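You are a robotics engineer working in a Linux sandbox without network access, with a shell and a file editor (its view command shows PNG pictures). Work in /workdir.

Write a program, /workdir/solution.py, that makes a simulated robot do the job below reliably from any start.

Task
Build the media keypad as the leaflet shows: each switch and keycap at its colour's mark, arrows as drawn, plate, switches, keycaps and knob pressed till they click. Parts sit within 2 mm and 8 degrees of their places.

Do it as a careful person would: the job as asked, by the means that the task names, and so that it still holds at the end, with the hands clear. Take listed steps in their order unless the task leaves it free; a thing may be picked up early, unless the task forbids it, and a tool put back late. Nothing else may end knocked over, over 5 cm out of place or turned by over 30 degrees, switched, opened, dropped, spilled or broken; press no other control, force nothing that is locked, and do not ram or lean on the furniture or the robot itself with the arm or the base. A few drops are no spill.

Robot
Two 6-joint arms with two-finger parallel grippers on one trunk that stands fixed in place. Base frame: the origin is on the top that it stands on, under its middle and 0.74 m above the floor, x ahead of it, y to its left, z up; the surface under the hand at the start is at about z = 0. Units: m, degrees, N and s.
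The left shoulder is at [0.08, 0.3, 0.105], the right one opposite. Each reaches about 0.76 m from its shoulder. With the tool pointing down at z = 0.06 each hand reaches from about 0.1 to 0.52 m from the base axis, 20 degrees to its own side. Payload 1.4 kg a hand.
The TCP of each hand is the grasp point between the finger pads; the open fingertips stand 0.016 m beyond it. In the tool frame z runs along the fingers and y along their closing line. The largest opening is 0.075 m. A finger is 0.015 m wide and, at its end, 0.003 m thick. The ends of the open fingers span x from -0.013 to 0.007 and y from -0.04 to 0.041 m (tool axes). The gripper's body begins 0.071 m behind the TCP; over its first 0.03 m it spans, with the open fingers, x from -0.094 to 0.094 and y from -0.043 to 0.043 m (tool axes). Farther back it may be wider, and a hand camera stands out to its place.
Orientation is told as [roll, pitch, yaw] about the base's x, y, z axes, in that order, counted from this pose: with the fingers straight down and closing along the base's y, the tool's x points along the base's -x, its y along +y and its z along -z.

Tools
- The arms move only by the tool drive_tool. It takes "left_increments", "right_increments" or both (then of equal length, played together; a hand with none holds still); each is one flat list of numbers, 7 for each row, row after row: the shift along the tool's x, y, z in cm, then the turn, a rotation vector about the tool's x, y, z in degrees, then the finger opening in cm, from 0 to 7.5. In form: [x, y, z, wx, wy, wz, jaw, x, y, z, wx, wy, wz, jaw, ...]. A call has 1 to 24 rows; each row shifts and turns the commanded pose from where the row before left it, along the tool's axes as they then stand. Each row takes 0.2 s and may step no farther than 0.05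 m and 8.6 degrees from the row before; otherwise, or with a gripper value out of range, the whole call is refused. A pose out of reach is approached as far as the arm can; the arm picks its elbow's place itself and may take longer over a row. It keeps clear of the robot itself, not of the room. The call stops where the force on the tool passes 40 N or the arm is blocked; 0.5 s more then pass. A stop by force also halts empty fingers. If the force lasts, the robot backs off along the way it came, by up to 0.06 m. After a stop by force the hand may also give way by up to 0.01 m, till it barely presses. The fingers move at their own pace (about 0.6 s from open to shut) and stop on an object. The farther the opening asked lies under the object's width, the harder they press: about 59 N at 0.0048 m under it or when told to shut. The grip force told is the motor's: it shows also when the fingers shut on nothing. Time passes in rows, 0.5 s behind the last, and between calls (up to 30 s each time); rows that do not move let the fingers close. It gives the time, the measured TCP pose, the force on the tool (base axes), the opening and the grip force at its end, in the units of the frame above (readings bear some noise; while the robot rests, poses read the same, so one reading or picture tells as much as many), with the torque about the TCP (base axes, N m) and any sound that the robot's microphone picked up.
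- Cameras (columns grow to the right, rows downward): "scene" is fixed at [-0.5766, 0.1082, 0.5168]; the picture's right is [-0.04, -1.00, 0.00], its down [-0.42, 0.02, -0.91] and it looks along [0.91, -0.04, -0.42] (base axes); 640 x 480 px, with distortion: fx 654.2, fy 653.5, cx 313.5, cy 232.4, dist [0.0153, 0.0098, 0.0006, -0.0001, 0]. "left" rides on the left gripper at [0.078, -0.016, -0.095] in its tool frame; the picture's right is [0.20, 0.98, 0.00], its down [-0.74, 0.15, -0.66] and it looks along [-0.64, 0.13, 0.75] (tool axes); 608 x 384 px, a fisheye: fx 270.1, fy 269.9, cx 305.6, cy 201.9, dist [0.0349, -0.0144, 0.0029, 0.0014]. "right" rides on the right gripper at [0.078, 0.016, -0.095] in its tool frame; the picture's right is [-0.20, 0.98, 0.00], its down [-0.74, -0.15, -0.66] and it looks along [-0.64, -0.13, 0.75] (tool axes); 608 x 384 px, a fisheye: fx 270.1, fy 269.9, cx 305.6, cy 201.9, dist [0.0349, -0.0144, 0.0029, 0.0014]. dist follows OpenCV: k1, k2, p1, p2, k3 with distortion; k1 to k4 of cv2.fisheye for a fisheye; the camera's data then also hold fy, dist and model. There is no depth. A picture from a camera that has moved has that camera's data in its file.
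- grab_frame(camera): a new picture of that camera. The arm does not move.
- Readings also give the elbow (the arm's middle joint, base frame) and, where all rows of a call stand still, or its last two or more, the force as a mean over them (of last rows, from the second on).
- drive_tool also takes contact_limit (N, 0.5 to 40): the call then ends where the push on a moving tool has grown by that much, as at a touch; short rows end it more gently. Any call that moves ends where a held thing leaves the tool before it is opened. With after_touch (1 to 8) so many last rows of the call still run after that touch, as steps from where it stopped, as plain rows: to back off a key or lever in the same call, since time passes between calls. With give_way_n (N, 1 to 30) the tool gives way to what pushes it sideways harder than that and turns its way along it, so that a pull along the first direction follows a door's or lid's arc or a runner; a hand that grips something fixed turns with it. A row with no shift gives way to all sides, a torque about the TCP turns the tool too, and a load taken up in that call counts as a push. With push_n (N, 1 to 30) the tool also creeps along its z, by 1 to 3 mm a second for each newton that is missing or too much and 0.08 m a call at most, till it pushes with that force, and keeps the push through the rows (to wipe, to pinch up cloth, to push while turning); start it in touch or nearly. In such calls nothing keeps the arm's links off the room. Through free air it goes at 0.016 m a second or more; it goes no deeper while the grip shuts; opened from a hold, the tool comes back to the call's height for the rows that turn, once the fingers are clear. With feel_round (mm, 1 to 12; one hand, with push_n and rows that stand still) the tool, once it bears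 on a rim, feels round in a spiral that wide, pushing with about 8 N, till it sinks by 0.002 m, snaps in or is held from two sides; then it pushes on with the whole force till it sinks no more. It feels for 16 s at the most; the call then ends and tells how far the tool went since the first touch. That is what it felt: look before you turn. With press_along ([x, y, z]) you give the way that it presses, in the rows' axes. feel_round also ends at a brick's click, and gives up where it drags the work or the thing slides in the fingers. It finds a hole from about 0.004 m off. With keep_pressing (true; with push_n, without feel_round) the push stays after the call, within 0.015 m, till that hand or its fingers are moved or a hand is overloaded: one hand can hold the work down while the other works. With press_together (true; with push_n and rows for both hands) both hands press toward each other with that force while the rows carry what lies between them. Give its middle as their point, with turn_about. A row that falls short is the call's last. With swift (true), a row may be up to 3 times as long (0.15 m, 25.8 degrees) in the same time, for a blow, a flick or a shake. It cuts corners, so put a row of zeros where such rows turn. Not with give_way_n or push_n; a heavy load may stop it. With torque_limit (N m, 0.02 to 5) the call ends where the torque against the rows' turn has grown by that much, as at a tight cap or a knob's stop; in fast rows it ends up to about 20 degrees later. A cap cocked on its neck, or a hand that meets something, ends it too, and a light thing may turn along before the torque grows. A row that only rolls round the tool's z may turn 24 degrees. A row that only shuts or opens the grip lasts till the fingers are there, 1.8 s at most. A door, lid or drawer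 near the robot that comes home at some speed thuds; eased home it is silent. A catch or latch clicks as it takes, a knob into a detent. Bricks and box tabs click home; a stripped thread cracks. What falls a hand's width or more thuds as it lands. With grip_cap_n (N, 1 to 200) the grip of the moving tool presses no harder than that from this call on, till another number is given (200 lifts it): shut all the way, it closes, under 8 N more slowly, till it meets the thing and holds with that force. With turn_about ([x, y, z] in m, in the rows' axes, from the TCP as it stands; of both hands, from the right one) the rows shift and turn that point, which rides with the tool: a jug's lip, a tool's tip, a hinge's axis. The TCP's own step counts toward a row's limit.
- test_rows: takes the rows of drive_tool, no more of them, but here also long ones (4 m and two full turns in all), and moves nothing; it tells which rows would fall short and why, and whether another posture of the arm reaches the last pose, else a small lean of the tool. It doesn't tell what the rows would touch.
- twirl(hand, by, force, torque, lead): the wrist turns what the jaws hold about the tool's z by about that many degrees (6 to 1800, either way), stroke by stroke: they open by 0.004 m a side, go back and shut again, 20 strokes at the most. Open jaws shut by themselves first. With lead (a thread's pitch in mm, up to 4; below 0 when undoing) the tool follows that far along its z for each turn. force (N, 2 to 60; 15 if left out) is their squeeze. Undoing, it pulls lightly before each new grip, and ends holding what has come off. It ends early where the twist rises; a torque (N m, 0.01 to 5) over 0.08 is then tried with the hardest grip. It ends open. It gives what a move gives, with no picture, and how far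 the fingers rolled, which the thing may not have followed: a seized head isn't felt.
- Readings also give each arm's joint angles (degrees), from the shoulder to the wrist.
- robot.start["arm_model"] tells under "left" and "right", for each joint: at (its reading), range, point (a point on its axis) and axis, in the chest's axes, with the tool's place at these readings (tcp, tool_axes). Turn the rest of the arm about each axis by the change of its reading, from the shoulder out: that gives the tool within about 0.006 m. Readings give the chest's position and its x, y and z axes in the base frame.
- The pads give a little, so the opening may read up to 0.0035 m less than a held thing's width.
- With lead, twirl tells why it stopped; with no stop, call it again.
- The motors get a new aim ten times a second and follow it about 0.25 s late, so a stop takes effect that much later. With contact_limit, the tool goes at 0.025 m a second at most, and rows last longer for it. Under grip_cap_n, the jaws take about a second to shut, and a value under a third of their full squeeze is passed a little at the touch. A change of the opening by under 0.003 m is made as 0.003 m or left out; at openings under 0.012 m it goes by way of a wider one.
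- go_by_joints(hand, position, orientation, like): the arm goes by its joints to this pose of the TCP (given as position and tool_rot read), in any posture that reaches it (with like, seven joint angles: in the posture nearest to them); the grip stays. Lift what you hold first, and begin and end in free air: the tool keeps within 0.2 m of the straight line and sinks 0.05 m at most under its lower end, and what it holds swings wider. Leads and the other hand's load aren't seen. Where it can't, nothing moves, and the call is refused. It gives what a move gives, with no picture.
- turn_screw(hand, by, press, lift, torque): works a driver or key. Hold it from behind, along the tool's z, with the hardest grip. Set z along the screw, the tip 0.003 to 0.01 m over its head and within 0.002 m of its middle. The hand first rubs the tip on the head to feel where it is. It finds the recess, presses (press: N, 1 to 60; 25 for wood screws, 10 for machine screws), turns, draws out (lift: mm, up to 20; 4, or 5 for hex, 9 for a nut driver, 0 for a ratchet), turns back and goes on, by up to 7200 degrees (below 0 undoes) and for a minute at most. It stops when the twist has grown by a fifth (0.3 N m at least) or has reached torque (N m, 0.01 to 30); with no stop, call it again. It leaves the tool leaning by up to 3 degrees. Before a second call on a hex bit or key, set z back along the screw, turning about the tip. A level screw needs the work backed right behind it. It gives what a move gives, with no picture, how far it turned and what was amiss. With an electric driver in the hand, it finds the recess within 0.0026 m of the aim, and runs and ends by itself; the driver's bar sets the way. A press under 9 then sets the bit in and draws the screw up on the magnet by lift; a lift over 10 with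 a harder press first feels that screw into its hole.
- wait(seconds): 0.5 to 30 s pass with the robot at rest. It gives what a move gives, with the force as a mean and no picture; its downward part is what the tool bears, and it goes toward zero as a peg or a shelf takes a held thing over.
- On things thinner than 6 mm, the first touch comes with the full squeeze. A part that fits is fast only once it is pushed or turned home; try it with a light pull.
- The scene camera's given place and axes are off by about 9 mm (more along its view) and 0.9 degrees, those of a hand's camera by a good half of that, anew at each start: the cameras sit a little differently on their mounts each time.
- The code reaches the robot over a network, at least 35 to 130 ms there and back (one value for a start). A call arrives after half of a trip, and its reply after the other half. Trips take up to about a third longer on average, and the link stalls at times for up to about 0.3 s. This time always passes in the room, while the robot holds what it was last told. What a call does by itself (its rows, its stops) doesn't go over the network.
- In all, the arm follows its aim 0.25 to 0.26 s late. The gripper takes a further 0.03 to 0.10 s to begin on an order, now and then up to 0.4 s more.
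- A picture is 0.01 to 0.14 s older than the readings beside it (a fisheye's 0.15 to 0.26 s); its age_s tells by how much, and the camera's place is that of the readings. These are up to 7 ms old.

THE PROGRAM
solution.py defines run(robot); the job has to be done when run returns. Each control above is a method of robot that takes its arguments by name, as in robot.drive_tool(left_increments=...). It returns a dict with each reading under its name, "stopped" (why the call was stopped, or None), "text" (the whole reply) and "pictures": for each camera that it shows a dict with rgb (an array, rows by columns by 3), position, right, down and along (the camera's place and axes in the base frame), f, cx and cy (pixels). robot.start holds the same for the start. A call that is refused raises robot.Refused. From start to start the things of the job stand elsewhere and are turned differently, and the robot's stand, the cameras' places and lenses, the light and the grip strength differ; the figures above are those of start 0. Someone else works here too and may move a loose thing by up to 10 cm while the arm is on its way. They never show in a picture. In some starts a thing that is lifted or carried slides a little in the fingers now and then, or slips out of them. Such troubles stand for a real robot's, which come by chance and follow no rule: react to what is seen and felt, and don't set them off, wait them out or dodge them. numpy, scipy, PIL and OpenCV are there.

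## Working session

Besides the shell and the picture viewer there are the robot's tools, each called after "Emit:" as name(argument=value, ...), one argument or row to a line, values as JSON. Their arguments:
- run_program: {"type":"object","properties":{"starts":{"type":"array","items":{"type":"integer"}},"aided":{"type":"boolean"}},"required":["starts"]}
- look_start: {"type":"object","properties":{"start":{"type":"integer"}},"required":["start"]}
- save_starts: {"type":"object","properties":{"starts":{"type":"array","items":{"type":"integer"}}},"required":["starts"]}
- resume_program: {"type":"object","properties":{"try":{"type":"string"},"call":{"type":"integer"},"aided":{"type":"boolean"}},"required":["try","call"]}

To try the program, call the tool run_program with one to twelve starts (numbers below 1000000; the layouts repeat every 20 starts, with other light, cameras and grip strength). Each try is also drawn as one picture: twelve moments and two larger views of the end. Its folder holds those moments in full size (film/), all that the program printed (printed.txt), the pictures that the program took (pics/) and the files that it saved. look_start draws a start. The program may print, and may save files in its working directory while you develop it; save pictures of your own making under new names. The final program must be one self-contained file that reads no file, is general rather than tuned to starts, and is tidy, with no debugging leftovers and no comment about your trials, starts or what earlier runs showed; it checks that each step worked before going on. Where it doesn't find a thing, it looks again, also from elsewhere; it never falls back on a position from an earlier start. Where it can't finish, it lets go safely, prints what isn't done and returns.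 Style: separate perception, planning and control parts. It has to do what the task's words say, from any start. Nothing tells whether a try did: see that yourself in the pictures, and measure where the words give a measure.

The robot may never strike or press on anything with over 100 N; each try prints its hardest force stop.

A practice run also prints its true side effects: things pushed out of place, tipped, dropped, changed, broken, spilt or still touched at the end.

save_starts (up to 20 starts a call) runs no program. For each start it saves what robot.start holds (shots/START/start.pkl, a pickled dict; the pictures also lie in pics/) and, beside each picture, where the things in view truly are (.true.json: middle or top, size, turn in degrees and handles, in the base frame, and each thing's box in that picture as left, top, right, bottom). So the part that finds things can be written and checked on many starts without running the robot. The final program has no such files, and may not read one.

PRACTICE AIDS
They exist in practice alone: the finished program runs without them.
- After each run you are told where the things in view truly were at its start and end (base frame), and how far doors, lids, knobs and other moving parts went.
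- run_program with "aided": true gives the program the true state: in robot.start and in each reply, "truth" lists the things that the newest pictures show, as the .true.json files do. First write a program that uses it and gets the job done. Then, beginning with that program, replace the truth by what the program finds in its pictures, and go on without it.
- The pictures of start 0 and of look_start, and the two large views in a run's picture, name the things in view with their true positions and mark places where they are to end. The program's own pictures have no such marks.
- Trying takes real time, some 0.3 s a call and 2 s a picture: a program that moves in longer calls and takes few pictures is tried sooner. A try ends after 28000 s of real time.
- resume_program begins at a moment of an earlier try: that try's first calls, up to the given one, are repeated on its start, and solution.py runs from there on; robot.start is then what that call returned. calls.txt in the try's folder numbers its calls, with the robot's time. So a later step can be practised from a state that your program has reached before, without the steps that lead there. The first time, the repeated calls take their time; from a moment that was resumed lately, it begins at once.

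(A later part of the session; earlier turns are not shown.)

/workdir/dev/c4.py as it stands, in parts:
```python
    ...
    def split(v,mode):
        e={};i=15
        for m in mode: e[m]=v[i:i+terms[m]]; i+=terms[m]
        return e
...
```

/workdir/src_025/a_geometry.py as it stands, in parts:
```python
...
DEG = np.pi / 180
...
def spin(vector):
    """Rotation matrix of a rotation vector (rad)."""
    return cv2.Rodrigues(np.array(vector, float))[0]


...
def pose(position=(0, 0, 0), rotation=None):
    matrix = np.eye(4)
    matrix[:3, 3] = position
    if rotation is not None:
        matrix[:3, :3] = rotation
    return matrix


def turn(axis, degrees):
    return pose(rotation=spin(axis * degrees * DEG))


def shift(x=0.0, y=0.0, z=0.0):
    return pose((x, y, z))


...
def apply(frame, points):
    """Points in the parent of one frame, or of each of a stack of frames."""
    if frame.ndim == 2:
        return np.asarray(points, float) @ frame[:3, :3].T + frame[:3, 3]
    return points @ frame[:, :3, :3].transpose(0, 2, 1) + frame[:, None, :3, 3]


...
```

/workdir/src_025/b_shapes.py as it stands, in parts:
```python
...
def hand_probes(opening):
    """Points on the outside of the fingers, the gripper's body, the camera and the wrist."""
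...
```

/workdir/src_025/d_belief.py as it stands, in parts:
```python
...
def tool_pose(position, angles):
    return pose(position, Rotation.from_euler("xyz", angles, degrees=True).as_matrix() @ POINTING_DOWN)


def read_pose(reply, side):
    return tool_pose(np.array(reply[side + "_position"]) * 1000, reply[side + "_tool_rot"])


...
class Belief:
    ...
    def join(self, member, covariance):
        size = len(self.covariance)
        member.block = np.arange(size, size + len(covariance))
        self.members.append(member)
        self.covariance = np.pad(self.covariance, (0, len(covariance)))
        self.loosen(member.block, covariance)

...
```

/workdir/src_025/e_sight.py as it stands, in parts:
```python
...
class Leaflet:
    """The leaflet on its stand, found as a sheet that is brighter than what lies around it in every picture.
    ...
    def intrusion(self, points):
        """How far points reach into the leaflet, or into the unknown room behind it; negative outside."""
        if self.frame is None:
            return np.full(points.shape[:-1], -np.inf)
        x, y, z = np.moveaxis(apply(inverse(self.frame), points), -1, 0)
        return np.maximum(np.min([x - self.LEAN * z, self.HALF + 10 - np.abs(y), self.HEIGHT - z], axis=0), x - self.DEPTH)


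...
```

```bash
cd /workdir; sed -n 335,549p src/e_sight.py; sed -n 1,130p src/d_belief.py
```

```text
        """A part's place in the keypad. The plate, once it is on, tells where the windows are."""
        seat = shift(*part.design.seat)
        plate = self.parts[2]
        return self.mounted[plate] @ inverse(shift(*plate.design.seat)) @ seat if plate in self.mounted else seat

    def sitting(self, part):
        """The nearest of a part's seats, and its pose in the frame of that seat."""
        seats = [self.seat(part) @ turn(Z, yaw) for yaw in part.design.turns]
        in_keypad = inverse(self.keypad.pose) @ part.pose
        seat = min(seats, key=lambda seat: gap(seat, in_keypad)[1])
        return seat, inverse(seat) @ in_keypad

    def is_seated(self, part, margin):
        """Whether a part that is not held stands in its seat, within so many mm at its far ends."""
        ends = np.c_[PINS, np.zeros(3)] if part.large else ring(11, 0, sides=4)
        misses = np.abs(apply(self.sitting(part)[1], ends) - ends)
        return not part.holder and (misses < margin + (part.design.sunk - 0.5) / 2 * Z).all()

    def lose(self, part):
        """Notes that a part has slipped from the fingers. From just over its seat it may have dropped into it."""
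        seat, sitting = self.sitting(part) if self.keypad.frame is not None else (None, shift(z=np.inf))
        part.forget()
        if np.hypot(*sitting[:2, 3]) < 4 and sitting[2, 3] < part.design.rim + 10:
            part.put(self.keypad.pose @ seat @ shift(z=1), spread(2, 2 if part.large else 8))

    def mount(self, part):
        """Enters a part as mounted. A large one keeps the bit of play with which it was last seen."""
        seat, sitting = self.sitting(part)
        play = twist_between(np.eye(4), sitting).clip(-PLAY, PLAY)
        self.mounted[part] = frame = moved(seat, play * part.large)
        self.keypad.take_on(part, frame)
        part.forget()

    def _learn(self, hand, located, fit, floor):
        guess, jacobian = relative(hand.riding(hand.seat, hand.seat_block), located)
        soften = np.linalg.inv(np.eye(6) + fit.information @ floor)
        gradient = fit.gradient + fit.information @ twist_between(guess, fit.pose)
        self.belief.learn(jacobian, soften @ fit.information, soften @ gradient)

    def fit_fingers(self, hand, view):
        located = (hand.pose, hand.jacobian())
        guess, jacobian = relative(hand.riding(hand.seat, hand.seat_block), located)
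        doubt, floor = self.belief.doubt(jacobian), spread(0.1, 0.05)
        fit = Fit(view, hand.fingers, guess, doubt + floor, start=hunt(view, hand.fingers, guess, doubt))
        if fit.support > 0.6:
            self._learn(hand, located, fit, floor)

    def _scene(self, hand, parts):
        to_camera = inverse(hand.camera)
        return [(hand.fingers, inverse(hand.seat))] + [(part.solids, to_camera @ part.pose) for part in parts]

    def visible(self, hand, tools, points):
        """The share of some points that would show from each tool pose, past the fingers and what they hold."""
        seen = apply(np.linalg.inv(tools @ hand.seat), points)
        scene = self._scene(hand, [part for part in self.parts if part.holder is hand])
        free = np.isinf(cast(scene, unit(seen).reshape(-1, 3))[0]).reshape(seen.shape[:2])
        return (free & hand.view.shows(hand.view.project(seen))).mean(1)

    @staticmethod
    def _floor(part):
        """What no fit of a part can tell, since its shape is known only so well."""
        return spread(0.15, 0.1) if part.large else spread(0.3, 1)

    def follow(self, hand, view, part):
        """Fits one part where it is believed to be, or close by. Gives None where too little of it would show."""
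        guess, jacobian = relative(hand.riding(hand.seat, hand.seat_block), part.located())
        if np.linalg.norm(guess[:3, 3]) > (420 if part.large else 260):
            return None
        if not view.shows(view.project(guess[:3, 3]), -60 if part.large else 8):
            return None
        floor, own = self._floor(part), jacobian[:, part.block]
        others = self._scene(hand, [other for other in self.known() if other is not part
                                    and gap(other.pose, part.pose)[0] < 40 + other.radius + part.radius])
        solids, best, choice = (part.holder and part.design.matt) or part.solids, 0.57, None
        for rarity, frame, leeway in part.alternatives():
            if best > 0.95 - rarity:
                break
            start, doubt = guess @ inverse(part.frame) @ frame, self.belief.doubt(jacobian) + own @ leeway @ own.T
            fit = Fit(view, solids, start, doubt + floor, others, hunt(view, solids, start, doubt, others))
            enough = fit.length > (150 if part.large else 30)
            if not enough and not rarity:
                return None
            drift = twist_between(start, fit.pose)
            surprise = drift @ np.linalg.solve(doubt + floor, drift)
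            score = fit.support - rarity - max(0, surprise - 12) / 100
            note_fit(hand, view, part, fit, surprise, rarity)
            if enough and score > best and not (part.holder and part.strays(hand.seat @ fit.pose)):
                best, choice = score, (frame, leeway, fit)
        if not choice:
            return False
        part.frame, leeway, fit = choice
        self.belief.loosen(part.block, leeway)
        self._learn(hand, part.located(), fit, floor)
        if part.has_arrow:
            part.vote(arrow_scores(view, part, fit.pose, others))
        return True

    def _register(self, hand, part, fit):
        """Enters a part that was just recognised, with what is likely of how it lies."""
        frame = hand.camera @ fit.pose
        rest = min(part.design.resting(), key=lambda rest: np.linalg.norm(rest[2, :3] - frame[2, :3]))
        lowest = apply(frame, part.points)[:, 2].min()
        if part is self.keypad:
            height, height_doubt, lean_doubt = 0, 0.2, 0.2
        elif part.large or lowest > 10:
            height, height_doubt, lean_doubt = lowest, 10, 8
        else:
            height, height_doubt, lean_doubt = 1.5, 2, 3
        frame[:3, :3] = spin(np.cross(frame[:3, :3] @ rest[2, :3], Z)) @ frame[:3, :3]
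        frame[2, 3] = rest[2, 3] + height
        part.put(frame, spread((40, 40, height_doubt), (lean_doubt, lean_doubt, 20)))
        self._learn(hand, part.located(), fit, self._floor(part))
        self.table_points.append(part.pose[:2, 3])
        for other in self.known():
            if part.large and other is not part and other.design.tone == part.design.tone and not other.holder:
                if (np.abs(apply(inverse(part.pose), other.pose[:3, 3]))[:2] < part.points.max(0)[:2]).all():
                    other.forget()
        self.sightings = [blob for blob in self.sightings if blob.tone != part.design.tone
                          or np.linalg.norm(blob.at(10) - part.pose[:3, 3]) > part.radius + 5]
        note_found(part)

    def _look(self, hand, view):
        balls = [np.linspace((0, 0, 0, 50), (0, 0, 70, 45), 3), np.linspace((0, 0, 100, 32), (-80, 0, 500, 32), 20)]
        for other in self.hands:
            links = [other.chain.foot, *other.chain.skeleton(other.joints), other.pose[:3, 3]][:3 if other is hand else None]
            balls += [np.linspace((*start, 55), (*end, 55), 9) for start, end in zip(links, links[1:])]
        near = [part for part in self.known() if gap(part.pose, hand.camera)[0] < 650]
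        return Look(view, hand.camera, self._scene(hand, near), np.vstack(balls), self.leaflet)

    def survey(self, hand, view, wanted=()):
        """Makes the most of a picture. A wanted part that should show and does not is forgotten."""
        for part in sorted(self.known(), key=lambda part: (not part.holder, not part.large, part not in wanted)):
            if self.follow(hand, view, part) is False and part in wanted:
                part.forget()
        look = self._look(hand, view)
        for part in self.parts[:3]:
            if part.frame is None and part not in self.mounted and self._find_large(hand, look, part):
                look = self._look(hand, view)
        self.ground.update(look)
        self.sightings = [blob for blob in self.sightings if blob.eye is look.eye or not look.covers(blob.at(10), NEAR)]
        blobs = self._small_blobs(look)
        found = [blob for blob in blobs if blob.distance < NEAR and self._find_small(hand, look, blob)]
        if found:
            self.ground.update(self._look(hand, view))
        self.sightings += [blob for blob in blobs if all(blob is not other for other in found)]
        return look

    def overlook(self, hand, view):
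        """The same for a wide view with empty fingers, which also serves to place the camera and the leaflet."""
        self.fit_fingers(hand, view)
        look, joints = self.survey(hand, view), hand.joints
        self.leaflet.gather(view, look.outside_robot & ~look.taken, lambda: (hand.tools_at(joints) @ hand.seat, hand.doubt()))

    def _find_large(self, hand, look, part):
        blobs = [blob for blob in look.blobs(part.design.tone) if blob.area > 1200]
        self.sightings += blobs
        if part.design.tone in COLOURS:
            results = (recognise(look, blob, [part]) for blob in blobs if blob.area > 3500 and blob.distance < 380)
            fit = next((result[1] for result in results if result), None)
        else:
            fit = recognise_by_marks(look, [blob for colour in COLOURS for blob in look.blobs(colour)], part)
        if fit:
            self._register(hand, part, fit)
        return bool(fit)

    @staticmethod
    def _small_blobs(look):
        return [blob for tone in (*COLOURS, "black") for blob in look.blobs(tone)
                if (150 if tone == "black" else 45) < blob.area < 900]

    def _alike(self, tone):
        """The small parts of a tone that still lie about."""
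        return [part for part in self.parts[3:] if part.design.tone == tone and part not in self.mounted and not part.holder]

    def _find_small(self, hand, look, blob):
        alike = self._alike(blob.tone)
        part, fit = (alike and recognise(look, blob, alike)) or (None, None)
        if part:
            self._register(hand, part, fit)
        return bool(part)

    def confirm(self, hand, view, part):
        """Recognises a small part anew from close by, and corrects a wrong first impression."""
        frame, part.frame = part.frame, None
        look = self._look(hand, view)
        part.frame = frame
        middle = apply(frame, part.points.mean(0))
        blobs = [blob for blob in self._small_blobs(look)
                 if blob.tone == part.design.tone and np.linalg.norm(np.cross(middle - blob.eye, blob.ray)) < 10]
        if blobs:
            largest = max(blobs, key=lambda blob: blob.area)
            found, fit = recognise(look, largest, self._alike(part.design.tone)) or (None, None)
            same = [frame @ turn(Z, yaw) @ turn(X, roll)
                    for yaw in {*part.design.turns, 90, 180, 270} for roll in {0, 180 * part.design.reversible}]
            if found and (found is not part or min(gap(other, look.camera @ fit.pose)[1] for other in same) > 20):
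                part.forget()
                self._register(hand, found, fit)

    def outside(self, points):
        """How far points lie outside the stretch of table that the robot and the parts have been seen on."""
        sides = ConvexHull(self.table_points).equations
        return (points[..., :2] @ sides[:, :2].T + sides[:, 2]).max(-1).clip(0)

    def bare_spots(self, room, count, radius):
        """Points well apart on bare table among the parts, nearest first to where both arms work best."""
        bare = np.uint8((self.ground.labels == Ground.BARE) & (room.tops == 0))
        roomy = cv2.distanceTransform(bare, cv2.DIST_L2, 3) * Ground.CELL > radius
        points = self.ground.points[::5, ::5][roomy[::5, ::5]]
        spots = []
        for point in sorted(points[self.outside(points) < 30], key=lambda point: np.hypot(point[0] - 300, point[1] / 2)):
            if len(spots) < count and all(np.linalg.norm(point - spot) > 45 for spot in spots):
                spots.append(point)
        return spots


# ======================================================================================
# Perception: what is believed about the arms and the parts
# ======================================================================================


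def tool_pose(position, angles):
    return pose(position, Rotation.from_euler("xyz", angles, degrees=True).as_matrix() @ POINTING_DOWN)


def read_pose(reply, side):
    return tool_pose(np.array(reply[side + "_position"]) * 1000, reply[side + "_tool_rot"])


def read_joints(reply, side, chain):
    """The joint readings, sharpened by the pose reading since both are rounded."""
    joints = np.delete(reply[side + "_joint angles"], 2)
    slopes, trust = chain.slopes(joints), np.linalg.inv(spread(0.06, 0.04))
    miss = twist_between(chain.tool(joints), read_pose(reply, side))
    return joints + np.linalg.solve(slopes.T @ trust @ slopes + np.eye(6) / 0.03 ** 2, slopes.T @ trust @ miss)


class Belief:
    """One Kalman filter over the arms' errors and the parts' poses. Each member owns a block of it."""

    def __init__(self):
        self.members = []
        self.covariance = np.zeros((0, 0))

    def join(self, member, covariance):
        size = len(self.covariance)
        member.block = np.arange(size, size + len(covariance))
        self.members.append(member)
        self.covariance = np.pad(self.covariance, (0, len(covariance)))
        self.loosen(member.block, covariance)

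    def blank(self):
        return np.zeros((6, len(self.covariance)))

    def loosen(self, block, covariance):
        self.covariance[np.ix_(block, block)] += covariance

    def replace(self, block, jacobian, covariance):
        """Makes a block a linear function of the whole state, plus noise."""
        change = np.eye(len(self.covariance))
        change[block] = jacobian
        self.covariance = change @ self.covariance @ change.T
        self.loosen(block, covariance)

    def doubt(self, jacobian):
        return jacobian @ self.covariance @ jacobian.T

    def learn(self, jacobian, information, gradient):
        """Takes in a measurement of jacobian @ state, given as information and information @ miss."""
        gain = self.covariance @ jacobian.T @ np.linalg.inv(np.eye(len(jacobian)) + information @ self.doubt(jacobian))
        change = gain @ gradient
        self.covariance = self.covariance - gain @ information @ jacobian @ self.covariance
        self.covariance = (self.covariance + self.covariance.T) / 2
        for member in self.members:
            member.correct(change[member.block])


class Hand:
    """Where a hand and its camera truly are, given what the motors read.

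    Its state is an offset and a gain for each joint, the play of the swivel, the twist of the
    arm's foot, a wobble for what these leave unexplained near the present posture, and the
    camera's seat on the tool.
    """

    USUAL = np.array([0, 40, 90, 55, 90, 0.0])
    WOBBLE = spread(0.5, 0.15)
    PLAY = 0.15

    def __init__(self, belief, side, start):
        self.belief, self.side, self.chain = belief, side, Chain(side)
        self.joints = read_joints(start, side, self.chain)
        self.opening = start[side + "_grip_width"] * 1000
        self.fingers = fingers_shape(self.opening)
        picture = start["pictures"][side]
        self.view = View(picture)
        self.seat = inverse(read_pose(start, side)) @ camera_pose(picture)
        self.errors = np.r_[0, 0.6, np.zeros(10), self.PLAY, np.zeros(4), -0.6 * DEG, 0]
        self.wobble = np.zeros(6)
        self.slack = 0.0
        joint_doubt = np.diag(np.r_[1, 0.5, 0.5, 2.5, 2, 2.5, np.full(6, 0.004), 0.02] ** 2)
        belief.join(self, block_diag(joint_doubt, spread(40, 0.6), self.WOBBLE, spread(5, 0.35)))
        self.wobble_block, self.seat_block = self.block[19:25], self.block[25:]
        self._anchor()

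    def _anchor(self):
        """However the joints err, the fingertips start out within some millimetres of where they are read."""
        information = np.eye(3) / 3 ** 2
        miss = twist_between(self.pose, self.chain.tool(self.joints))[:3]
        self.belief.learn(self.jacobian()[:3], information, information @ miss)

    def correct(self, change):
        self.errors += change[:19]
        self.wobble += change[19:25]
        self.seat = moved(self.seat, change[25:])

    def read(self, reply):
        before, self.joints = self.joints, read_joints(reply, self.side, self.chain)
        opening = reply[self.side + "_grip_width"] * 1000
        if abs(opening - self.opening) > 0.15:
            self.opening, self.fingers = opening, fingers_shape(opening)
        distance, angle = gap(self.chain.tool(before), self.chain.tool(self.joints))
        if distance > 0.25 or angle > 0.15:
            self.slack = np.clip(self.slack - (self.joints[0] - before[0]) / self.PLAY, -1, 1)
            keep = np.exp(-0.03 - distance / 200 - angle / 60)
            self.wobble *= keep
            fade = self.belief.blank()
            fade[:, self.wobble_block] = keep * np.eye(6)
            self.belief.replace(self.wobble_block, fade, (1 - keep ** 2) * self.WOBBLE)

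    def _foot_error(self, errors):
        return moved(pose(self.chain.foot), errors[13:]) @ pose(-self.chain.foot)

    def _true_joints(self, joints, errors):
        return joints + errors[:6] + errors[6:12] * (joints - self.USUAL)

    def _true_pose(self, joints, errors):
        joints = self._true_joints(joints, errors)
        joints[0] += errors[12] * self.slack
        return moved(self._foot_error(errors) @ self.chain.tool(joints), self.wobble)

    @property
    def pose(self):
        return self._true_pose(self.joints, self.errors)

    @property
```

```bash
cd /workdir/dev; sed -n 1,87p ../src/b_shapes.py; grep -h -A25 '"leaflet"' ../shots/4/pics/000_scene.true.json | tr -d ' \n' | cut -c1-500; echo
cat > leaf.py <<'E'
"""how near the hands came to the true leaflet: python leaf.py RUNGLOB"""
import sys,glob
from lead import *
TRUE={0:(591,-59,-141),1:(536,-110,-130),2:(578,-22,-127),3:(583,-57,-132),4:(626,204,-88),5:(617,-113,-92),6:(539,-77,-134),7:(600,315,-84),8:(571,-77,-88),9:(494,-121,-131),10:(529,-1,-100),11:(630,-30,-130),12:(507,-11,-132),13:None,14:(531,134,-80),15:(582,51,-40),16:(580,-45,-146),17:(579,194,-93),18:(611,258,-90),19:(534,33,-35)}
import json
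t=[t for t in (lambda d:d if isinstance(d,list) else d.get('things'))(json.load(open('/workdir/shots/13/pics/000_scene.true.json'))) if t['name']=='leaflet'][0]
TRUE[13]=(t['centre'][0]*1000,t['centre'][1]*1000,t['yaw'])
def true_frame(start):
    x,y,a=TRUE[start%20]; return shift(x,y)@turn(Z,a+90)@shift(-96)
def paths(run):
    L=pickle.load(open(f'/workdir/runs/{run}/rec.pkl','rb')); out={'left':[],'right':[]}
    cmd={s:read_pose(L[0][2],s) for s in out}
    for k,(name,kw,d) in enumerate(L[1:],1):
        if 'refused' in d: continue
        for s in out:
            if name=='go_by_joints' and kw['hand']==s: cmd[s]=tool_pose(np.array(kw['position'])*1000,kw['orientation']); out[s].append((k,cmd[s],d[s+'_grip_width']))
            elif name=='drive_tool' and s+'_increments' in kw:
                for r in np.reshape(kw[s+'_increments'],(-1,7)): cmd[s]=cmd[s]@pose(r[:3]*10,spin(r[3:6]*DEG)); out[s].append((k,cmd[s],d[s+'_grip_width']))
                if d['stopped'] or 'out of reach' in d['text']: cmd[s]=read_pose(d,s)
    return out
if __name__=='__main__':
  for run in sorted(glob.glob('/workdir/runs/'+sys.argv[1])):
    run=run.split('/')[-1]; st=int(run.split('start')[1]); lf=Leaflet(); lf.frame=true_frame(st); txt=''
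    for s,P in paths(run).items():
        ks=np.array([p[0] for p in P]); T=np.array([p[1] for p in P])
        I=lf.intrusion(apply(T,hand_probes(60))).max(1)
        per={k:I[ks==k].max() for k in set(ks)}
        worst=sorted(per,key=lambda k:-per[k])[:int(sys.argv[2]) if len(sys.argv)>2 else 3]
        txt+=' %s '%s[0]+' '.join('%d:%.0f'%(k,per[k]) for k in sorted(worst)).ljust(26)
    print(run.ljust(13),'%2d'%(st%20),txt)
E
python leaf.py '02[2-5]_*' | sort -k2 -n
```

```text
# ======================================================================================
# The parts and the robot, as known beforehand
# ======================================================================================
# The keypad's x points toward the knob and the colour marks lie at -y. Each part's origin
# is the middle of its lowest face when it stands as it will in the keypad.

COLOURS = ("red", "yellow", "green", "blue", "purple")
KEY_X = dict(zip(COLOURS, (-64, -41, -18, 5, 28)))
KNOB_X = 58
PINS = ((-81, 15), (-81, -15), (81, 0))


def bore(radius, low, high, x=0.0, y=0.0):
    return prism(ring(radius, low, x, y, 12), high - low)


def taper(low_half, low, high_half, high, corner=0.0):
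    return np.vstack([rectangle(half, half, z, corner=corner) for half, z in ((low_half, low), (high_half, high))])


def case_shape():
    solids = [Solid("black", prism(rectangle(87.4, 22.6, 3, corner=1.5), 9), step=4),
              *(Solid("black", prism(rectangle(72, 3.5, 12, y=y), 3.3), step=8) for y in (-15.6, 15.6)),
              Solid("black", prism(rectangle(88, 23.5, 0), 4), step=None)]
    for pin in PINS:
        solids.append(Solid("brass", bore(3.7, 12, 15.4, *pin)))
        solids.append(Solid("brass", np.vstack([bore(2.2, 15.4, 21.8, *pin), ring(0.8, 24, *pin, 12)])))
    return solids


def board_shape():
    holes = [bore(2.88, 0, 1.4, *pin) for pin in PINS] + [bore(2.27, 0, 1.4, x) for x in KEY_X.values()]
    return [Solid("board", prism(rectangle(88, 23.95, 0, corner=3), 1.4), holes, step=4),
            Solid("steel", prism(rectangle(6, 6, 1.4, KNOB_X), 5.2), step=None),
            Solid("steel", bore(3, 6.6, 19, KNOB_X)),
            Solid("steel", prism(rectangle(4.5, 3.7, 1.4, 40, 20.5), 3.2), step=None)]


def plate_shape():
    holes = [bore(2.92, -0.1, 5, *pin) for pin in PINS]
    holes += [taper(7.3, -0.1, 7.17, 5) + x * X for x in (*KEY_X.values(), KNOB_X)]
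    holes.append(prism(rectangle(6, 6, -0.1, 40, 21), 5.1))
    marks = [Solid(colour, prism(rectangle(6.96, 2.95, 5, x, -19), 0.03), step=3) for colour, x in KEY_X.items()]
    return [Solid("white", prism(rectangle(89, 26, -0.1, corner=3.5), 5.1), holes, step=4), *marks]


def switch_shape(colour):
    return [Solid("black", prism(ring(1.9, 0, sides=8), 3)),
            Solid("black", taper(6.55, 3.05, 6.91, 7.57, 0.94)),
            Solid(colour, taper(7.62, 7.57, 7.62, 8.65)),
            Solid(colour, taper(7.6, 8.65, 6.53, 13.91, 1.84)),
            Solid("white", taper(2.61, 13.91, 2.61, 17.91), step=1.2)]


CAP_TOP = 10.93


def keycap_shape(colour):
    def arrow(back, tip, half):
        return np.array([(back, -half, CAP_TOP), (back, half, CAP_TOP), (tip, 0, CAP_TOP)])

    double = [arrow(-4.04, -0.29, 2.88), arrow(0.23, 4.04, 2.88)]
    signs = {"red": [ring(3.1, CAP_TOP, sides=12)], "yellow": [half * (-1, 1, 1) for half in double],
             "green": [arrow(-2.18, 3.28, 4.25)], "blue": double, "purple": [rectangle(2.85, 2.85, CAP_TOP)]}
    body = np.vstack([rectangle(9.03, 9.03, 0, corner=2.23), rectangle(7.71, 7.71, CAP_TOP, corner=1.95)])
    return [Solid(colour, body), *(Solid("white", prism(sign, 0.05), step=1.2) for sign in signs[colour])]


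def knob_shape(skirt_step):
    top = [ring(radius, z, sides=24) for radius, z in ((10.66, 10), (10.66, 14.4), (10.4, 14.9))]
    return [Solid("black", np.vstack(top), step=2.5), Solid("black", prism(ring(10.66, 0, sides=24), 10), step=skirt_step)]


# One finger in the tool's frame, with its pad at y = 0: its cross sections from tip to root.
TIP_X, TIP_Z = 1.5, 15.5
TIP = np.array([TIP_X, 0, TIP_Z])
FINGER = ([(6.9, 0, TIP_Z), (6.9, 2.8, TIP_Z), (-3.9, 0, TIP_Z), (-3.9, 2.8, TIP_Z), (-15.7, 0, 2.6)],
          [(7.05, 0.86, -11.7), (7.05, 7.5, -11.7), (-28.7, 0.86, -11.7), (-28.7, 4, -11.7)],
          [(7, 3.4, -53.9), (7, 25.2, -53.9), (-66.3, 3.4, -53.9), (-66.3, 8, -53.9)],
          [(7, 4.4, -78.4), (7, 25, -78.4), (-86, 4.4, -78.4), (-86, 12, -78.4)])


def fingers_shape(opening):
    return [Solid("finger", (np.array(low + high) + opening / 2 * Y) * (1, side, 1), step=3)
            for side in (1, -1) for low, high in zip(FINGER, FINGER[1:])]


{"time_s":0.0,"things":[{"name":"keypadcase","centre":[0.385,0.205,0.012],"size":[0.176,0.046,0.024],"yaw":134.0,"tilt":0,"foot_top_z":[0.0,0.024],"box":[336,173,425,228]},{"name":"circuitboard","centre":[0.335,0.335,0.01],"size":[0.176,0.048,0.02],"yaw":-175.0,"tilt":0,"foot_top_z":[0.0,0.02],"box":[297,142,383,175]},{"name":"switchplate","centre":[0.358,0.474,0.016],"size":[0.178,0.052,0.005],"yaw":-76.0,"tilt":0,"foot_top_z":[0.014,0.019],"box":[309,81,366,137]},{"name":"redkeyswitch","centre

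023_start80    0  l 155:-25 156:-25 158:-23    r 3:10 5:12 6:8             
024_start100   0  l 159:-26 160:-30 162:-27    r 3:11 5:13 6:10            
025_start120   0  l 149:-25 152:-23 700:-19    r 2:10 3:5 4:12             
023_start81    1  l 57:-77 58:-77 60:-77       r 3:-15 4:-21 5:-22         
024_start101   1  l 57:-77 60:-73 61:-76       r 3:-15 4:-21 5:-23         
022_start62    2  l 232:-62 235:-59 239:-61    r 3:-38 677:-36 684:-39     
023_start82    2  l 80:-73 81:-75 82:-75       r 3:-38 4:-45 5:-46         
024_start102   2  l 244:-58 245:-62 246:-59    r 3:-38 5:-45 228:-40       
025_start122   2  l 68:-72 69:-76 70:-76       r 3:-37 4:-45 5:-45         
022_start63    3  l 685:-56 686:-56 688:-56    r 3:-34 4:-40 5:-40         
024_start103   3  l 890:-49 891:-49 893:-48    r 3:-34 4:-40 376:-40       
025_start103   3  l 683:-55 684:-55 686:-53    r 3:-34 4:-40 5:-41         
022_start64    4  l 108:-56 109:-57 399:-57    r 30:-173 31:-175 32:-175   
022_start65    5  l 48:-118 49:-122 52:-115    r 786:-41 788:-39 789:-42   
022_start85    5  l 127:-72 128:-73 129:-73    r 321:-35 322:-28 880:-40   
023_start105   5  l 1:-154 6:-159 10:-160      r 787:-38 789:-40 790:-41   
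024_start125   5  l 1:-155 6:-159 10:-160      r 283:-21 284:-13 285:-24   
022_start66    6  l 592:-45 595:-44 596:-44    r 3:-7 4:-14 5:-11          
025_start126   6  l 298:-29 563:-24 844:-24    r 3:-7 4:-16 5:-14          
022_start67    7  l 112:-63 113:-67 114:-71    r 309:-108 310:-107 311:-108
023_start87    7  l 125:-70 126:-71 254:-70    r 323:-108 379:-107 391:-108
025_start127   7  l 122:-63 123:-67 124:-70    r 189:-105 190:-105 195:-96 
022_start48    8  l 105:-80 106:-80 108:-80    r 87:-7 88:-15 647:-15      
025_start128   8  l 114:-80 118:-80 119:-81    r 271:-18 653:-21 654:-14   
023_start89    9  l 465:-56 466:-56 467:-56    r 194:-7 195:-12 315:-14    
024_start109   9  l 418:-37 419:-33 420:-37    r 256:-10 257:-10 259:-10   
024_start89    9  l 463:-55 464:-53 465:-54    r 181:-7 182:0 183:-9       
023_start90   10  l 88:-34 139:-33 140:-28     r 225:-11 241:-13 334:-14   
025_start130  10  l 85:-33 733:-38 734:-32     r 346:-11 361:-16 448:-16   
023_start91   11  l 912:-47 913:-47 915:-45    r 3:-16 4:-8 5:-19          
025_start131  11  l 749:-41 752:-31 753:-36    r 3:-16 4:-15 692:-45       
022_start72   12  l 568:-17 569:-17 571:-16    r 3:54 5:57 6:53            
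025_start132  12  l 671:-20 674:-19 675:-19    r 3:54 5:57 6:49            
023_start93   13  l 800:-69 803:-66 804:-69    r 3:-12 4:-6 5:-15          
024_start113  13  l 766:-69 767:-69 769:-67    r 3:-12 4:-7 5:-15          
022_start74   14  l 1:-24 6:-22 359:-30        r 264:-80 340:-78 903:-69   
025_start134  14  l 1:-24 2:-34 5:-32          r 237:-83 240:-81 643:-69   
022_start75   15  l 1:16 2:9 5:8               r 307:-17 310:-14 314:-14   
025_start135  15  l 1:16 2:9 6:14              r 333:-17 334:-17 336:-20   
023_start96   16  l 424:-42 425:-42 516:-39    r 3:55 5:57 34:54           
024_start116  16  l 341:-25 343:-26 344:-27    r 157:68 158:68 161:74      
024_start96   16  l 245:-27 248:-24 249:-26    r 3:55 5:57 34:54           
022_start77   17  l 65:1 66:-0 626:1           r 286:-1 287:-3 450:-4      
024_start117  17  l 92:3 93:1 94:1             r 478:-6 479:-2 480:-4      
023_start98   18  l 672:-57 673:-55 674:-58    r 31:-170 32:-172 33:-172   
023_start99   19  l 5:75 7:74 11:82            r 506:-17 507:-17 509:-16   
024_start119  19  l 5:76 6:73 10:82            r 60:-42 61:-43 274:-42     
025_start139  19  l 187:93 188:92 191:99       r 158:29 161:32 162:23      
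```

```bash
cd /workdir/dev; grep -h -o '{"name": "leaflet"[^}]*}' ../shots/4/pics/000_scene.true.json ../shots/13/pics/000_scene.true.json; python - <<'E'
import json
for s in (4,13):
    print([t for t in json.load(open(f'/workdir/shots/{s}/pics/000_scene.true.json'))['things'] if t['name']=='leaflet'])
E
python - <<'E'
import cv2,numpy as np
ims=[]
for s,c in ((0,'right'),(12,'right'),(16,'right'),(15,'left'),(19,'left'),(6,'right')):
    im=cv2.imread(f'/workdir/shots/{s}/pics/000_{c}.png'); cv2.putText(im,f'{s} {c}',(5,20),0,.7,(0,255,255),2); ims.append(im)
cv2.imwrite('/workdir/v/a.png',np.vstack([np.hstack(ims[i:i+2]) for i in (0,2,4)]))
ims=[]
for s in (0,12,16,15,19,6):
    im=cv2.imread(f'/workdir/shots/{s}/pics/000_scene.png'); cv2.putText(im,f'{s}',(5,20),0,.7,(0,255,255),2); ims.append(im)
cv2.imwrite('/workdir/v/b.png',np.vstack([np.hstack(ims[i:i+2]) for i in (0,2,4)]))
E
```

```text
{"name": "leaflet", "centre": [0.626, 0.204, 0.133], "size": [0.42, 0.193, 0.265], "yaw": -88.0, "tilt": 0, "foot_top_z": [0.0, 0.265], "box": [417, 5, 639, 280]}
{"name": "leaflet", "centre": [0.641, -0.015, 0.133], "size": [0.42, 0.193, 0.265], "yaw": -135.0, "tilt": 0, "foot_top_z": [0.0, 0.265], "box": [332, -16, 541, 253]}
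[{'name': 'leaflet', 'centre': [0.626, 0.204, 0.133], 'size': [0.42, 0.193, 0.265], 'yaw': -88.0, 'tilt': 0, 'foot_top_z': [0.0, 0.265], 'box': [417, 5, 639, 280]}]
[{'name': 'leaflet', 'centre': [0.641, -0.015, 0.133], 'size': [0.42, 0.193, 0.265], 'yaw': -135.0, 'tilt': 0, 'foot_top_z': [0.0, 0.265], 'box': [332, -16, 541, 253]}]
```

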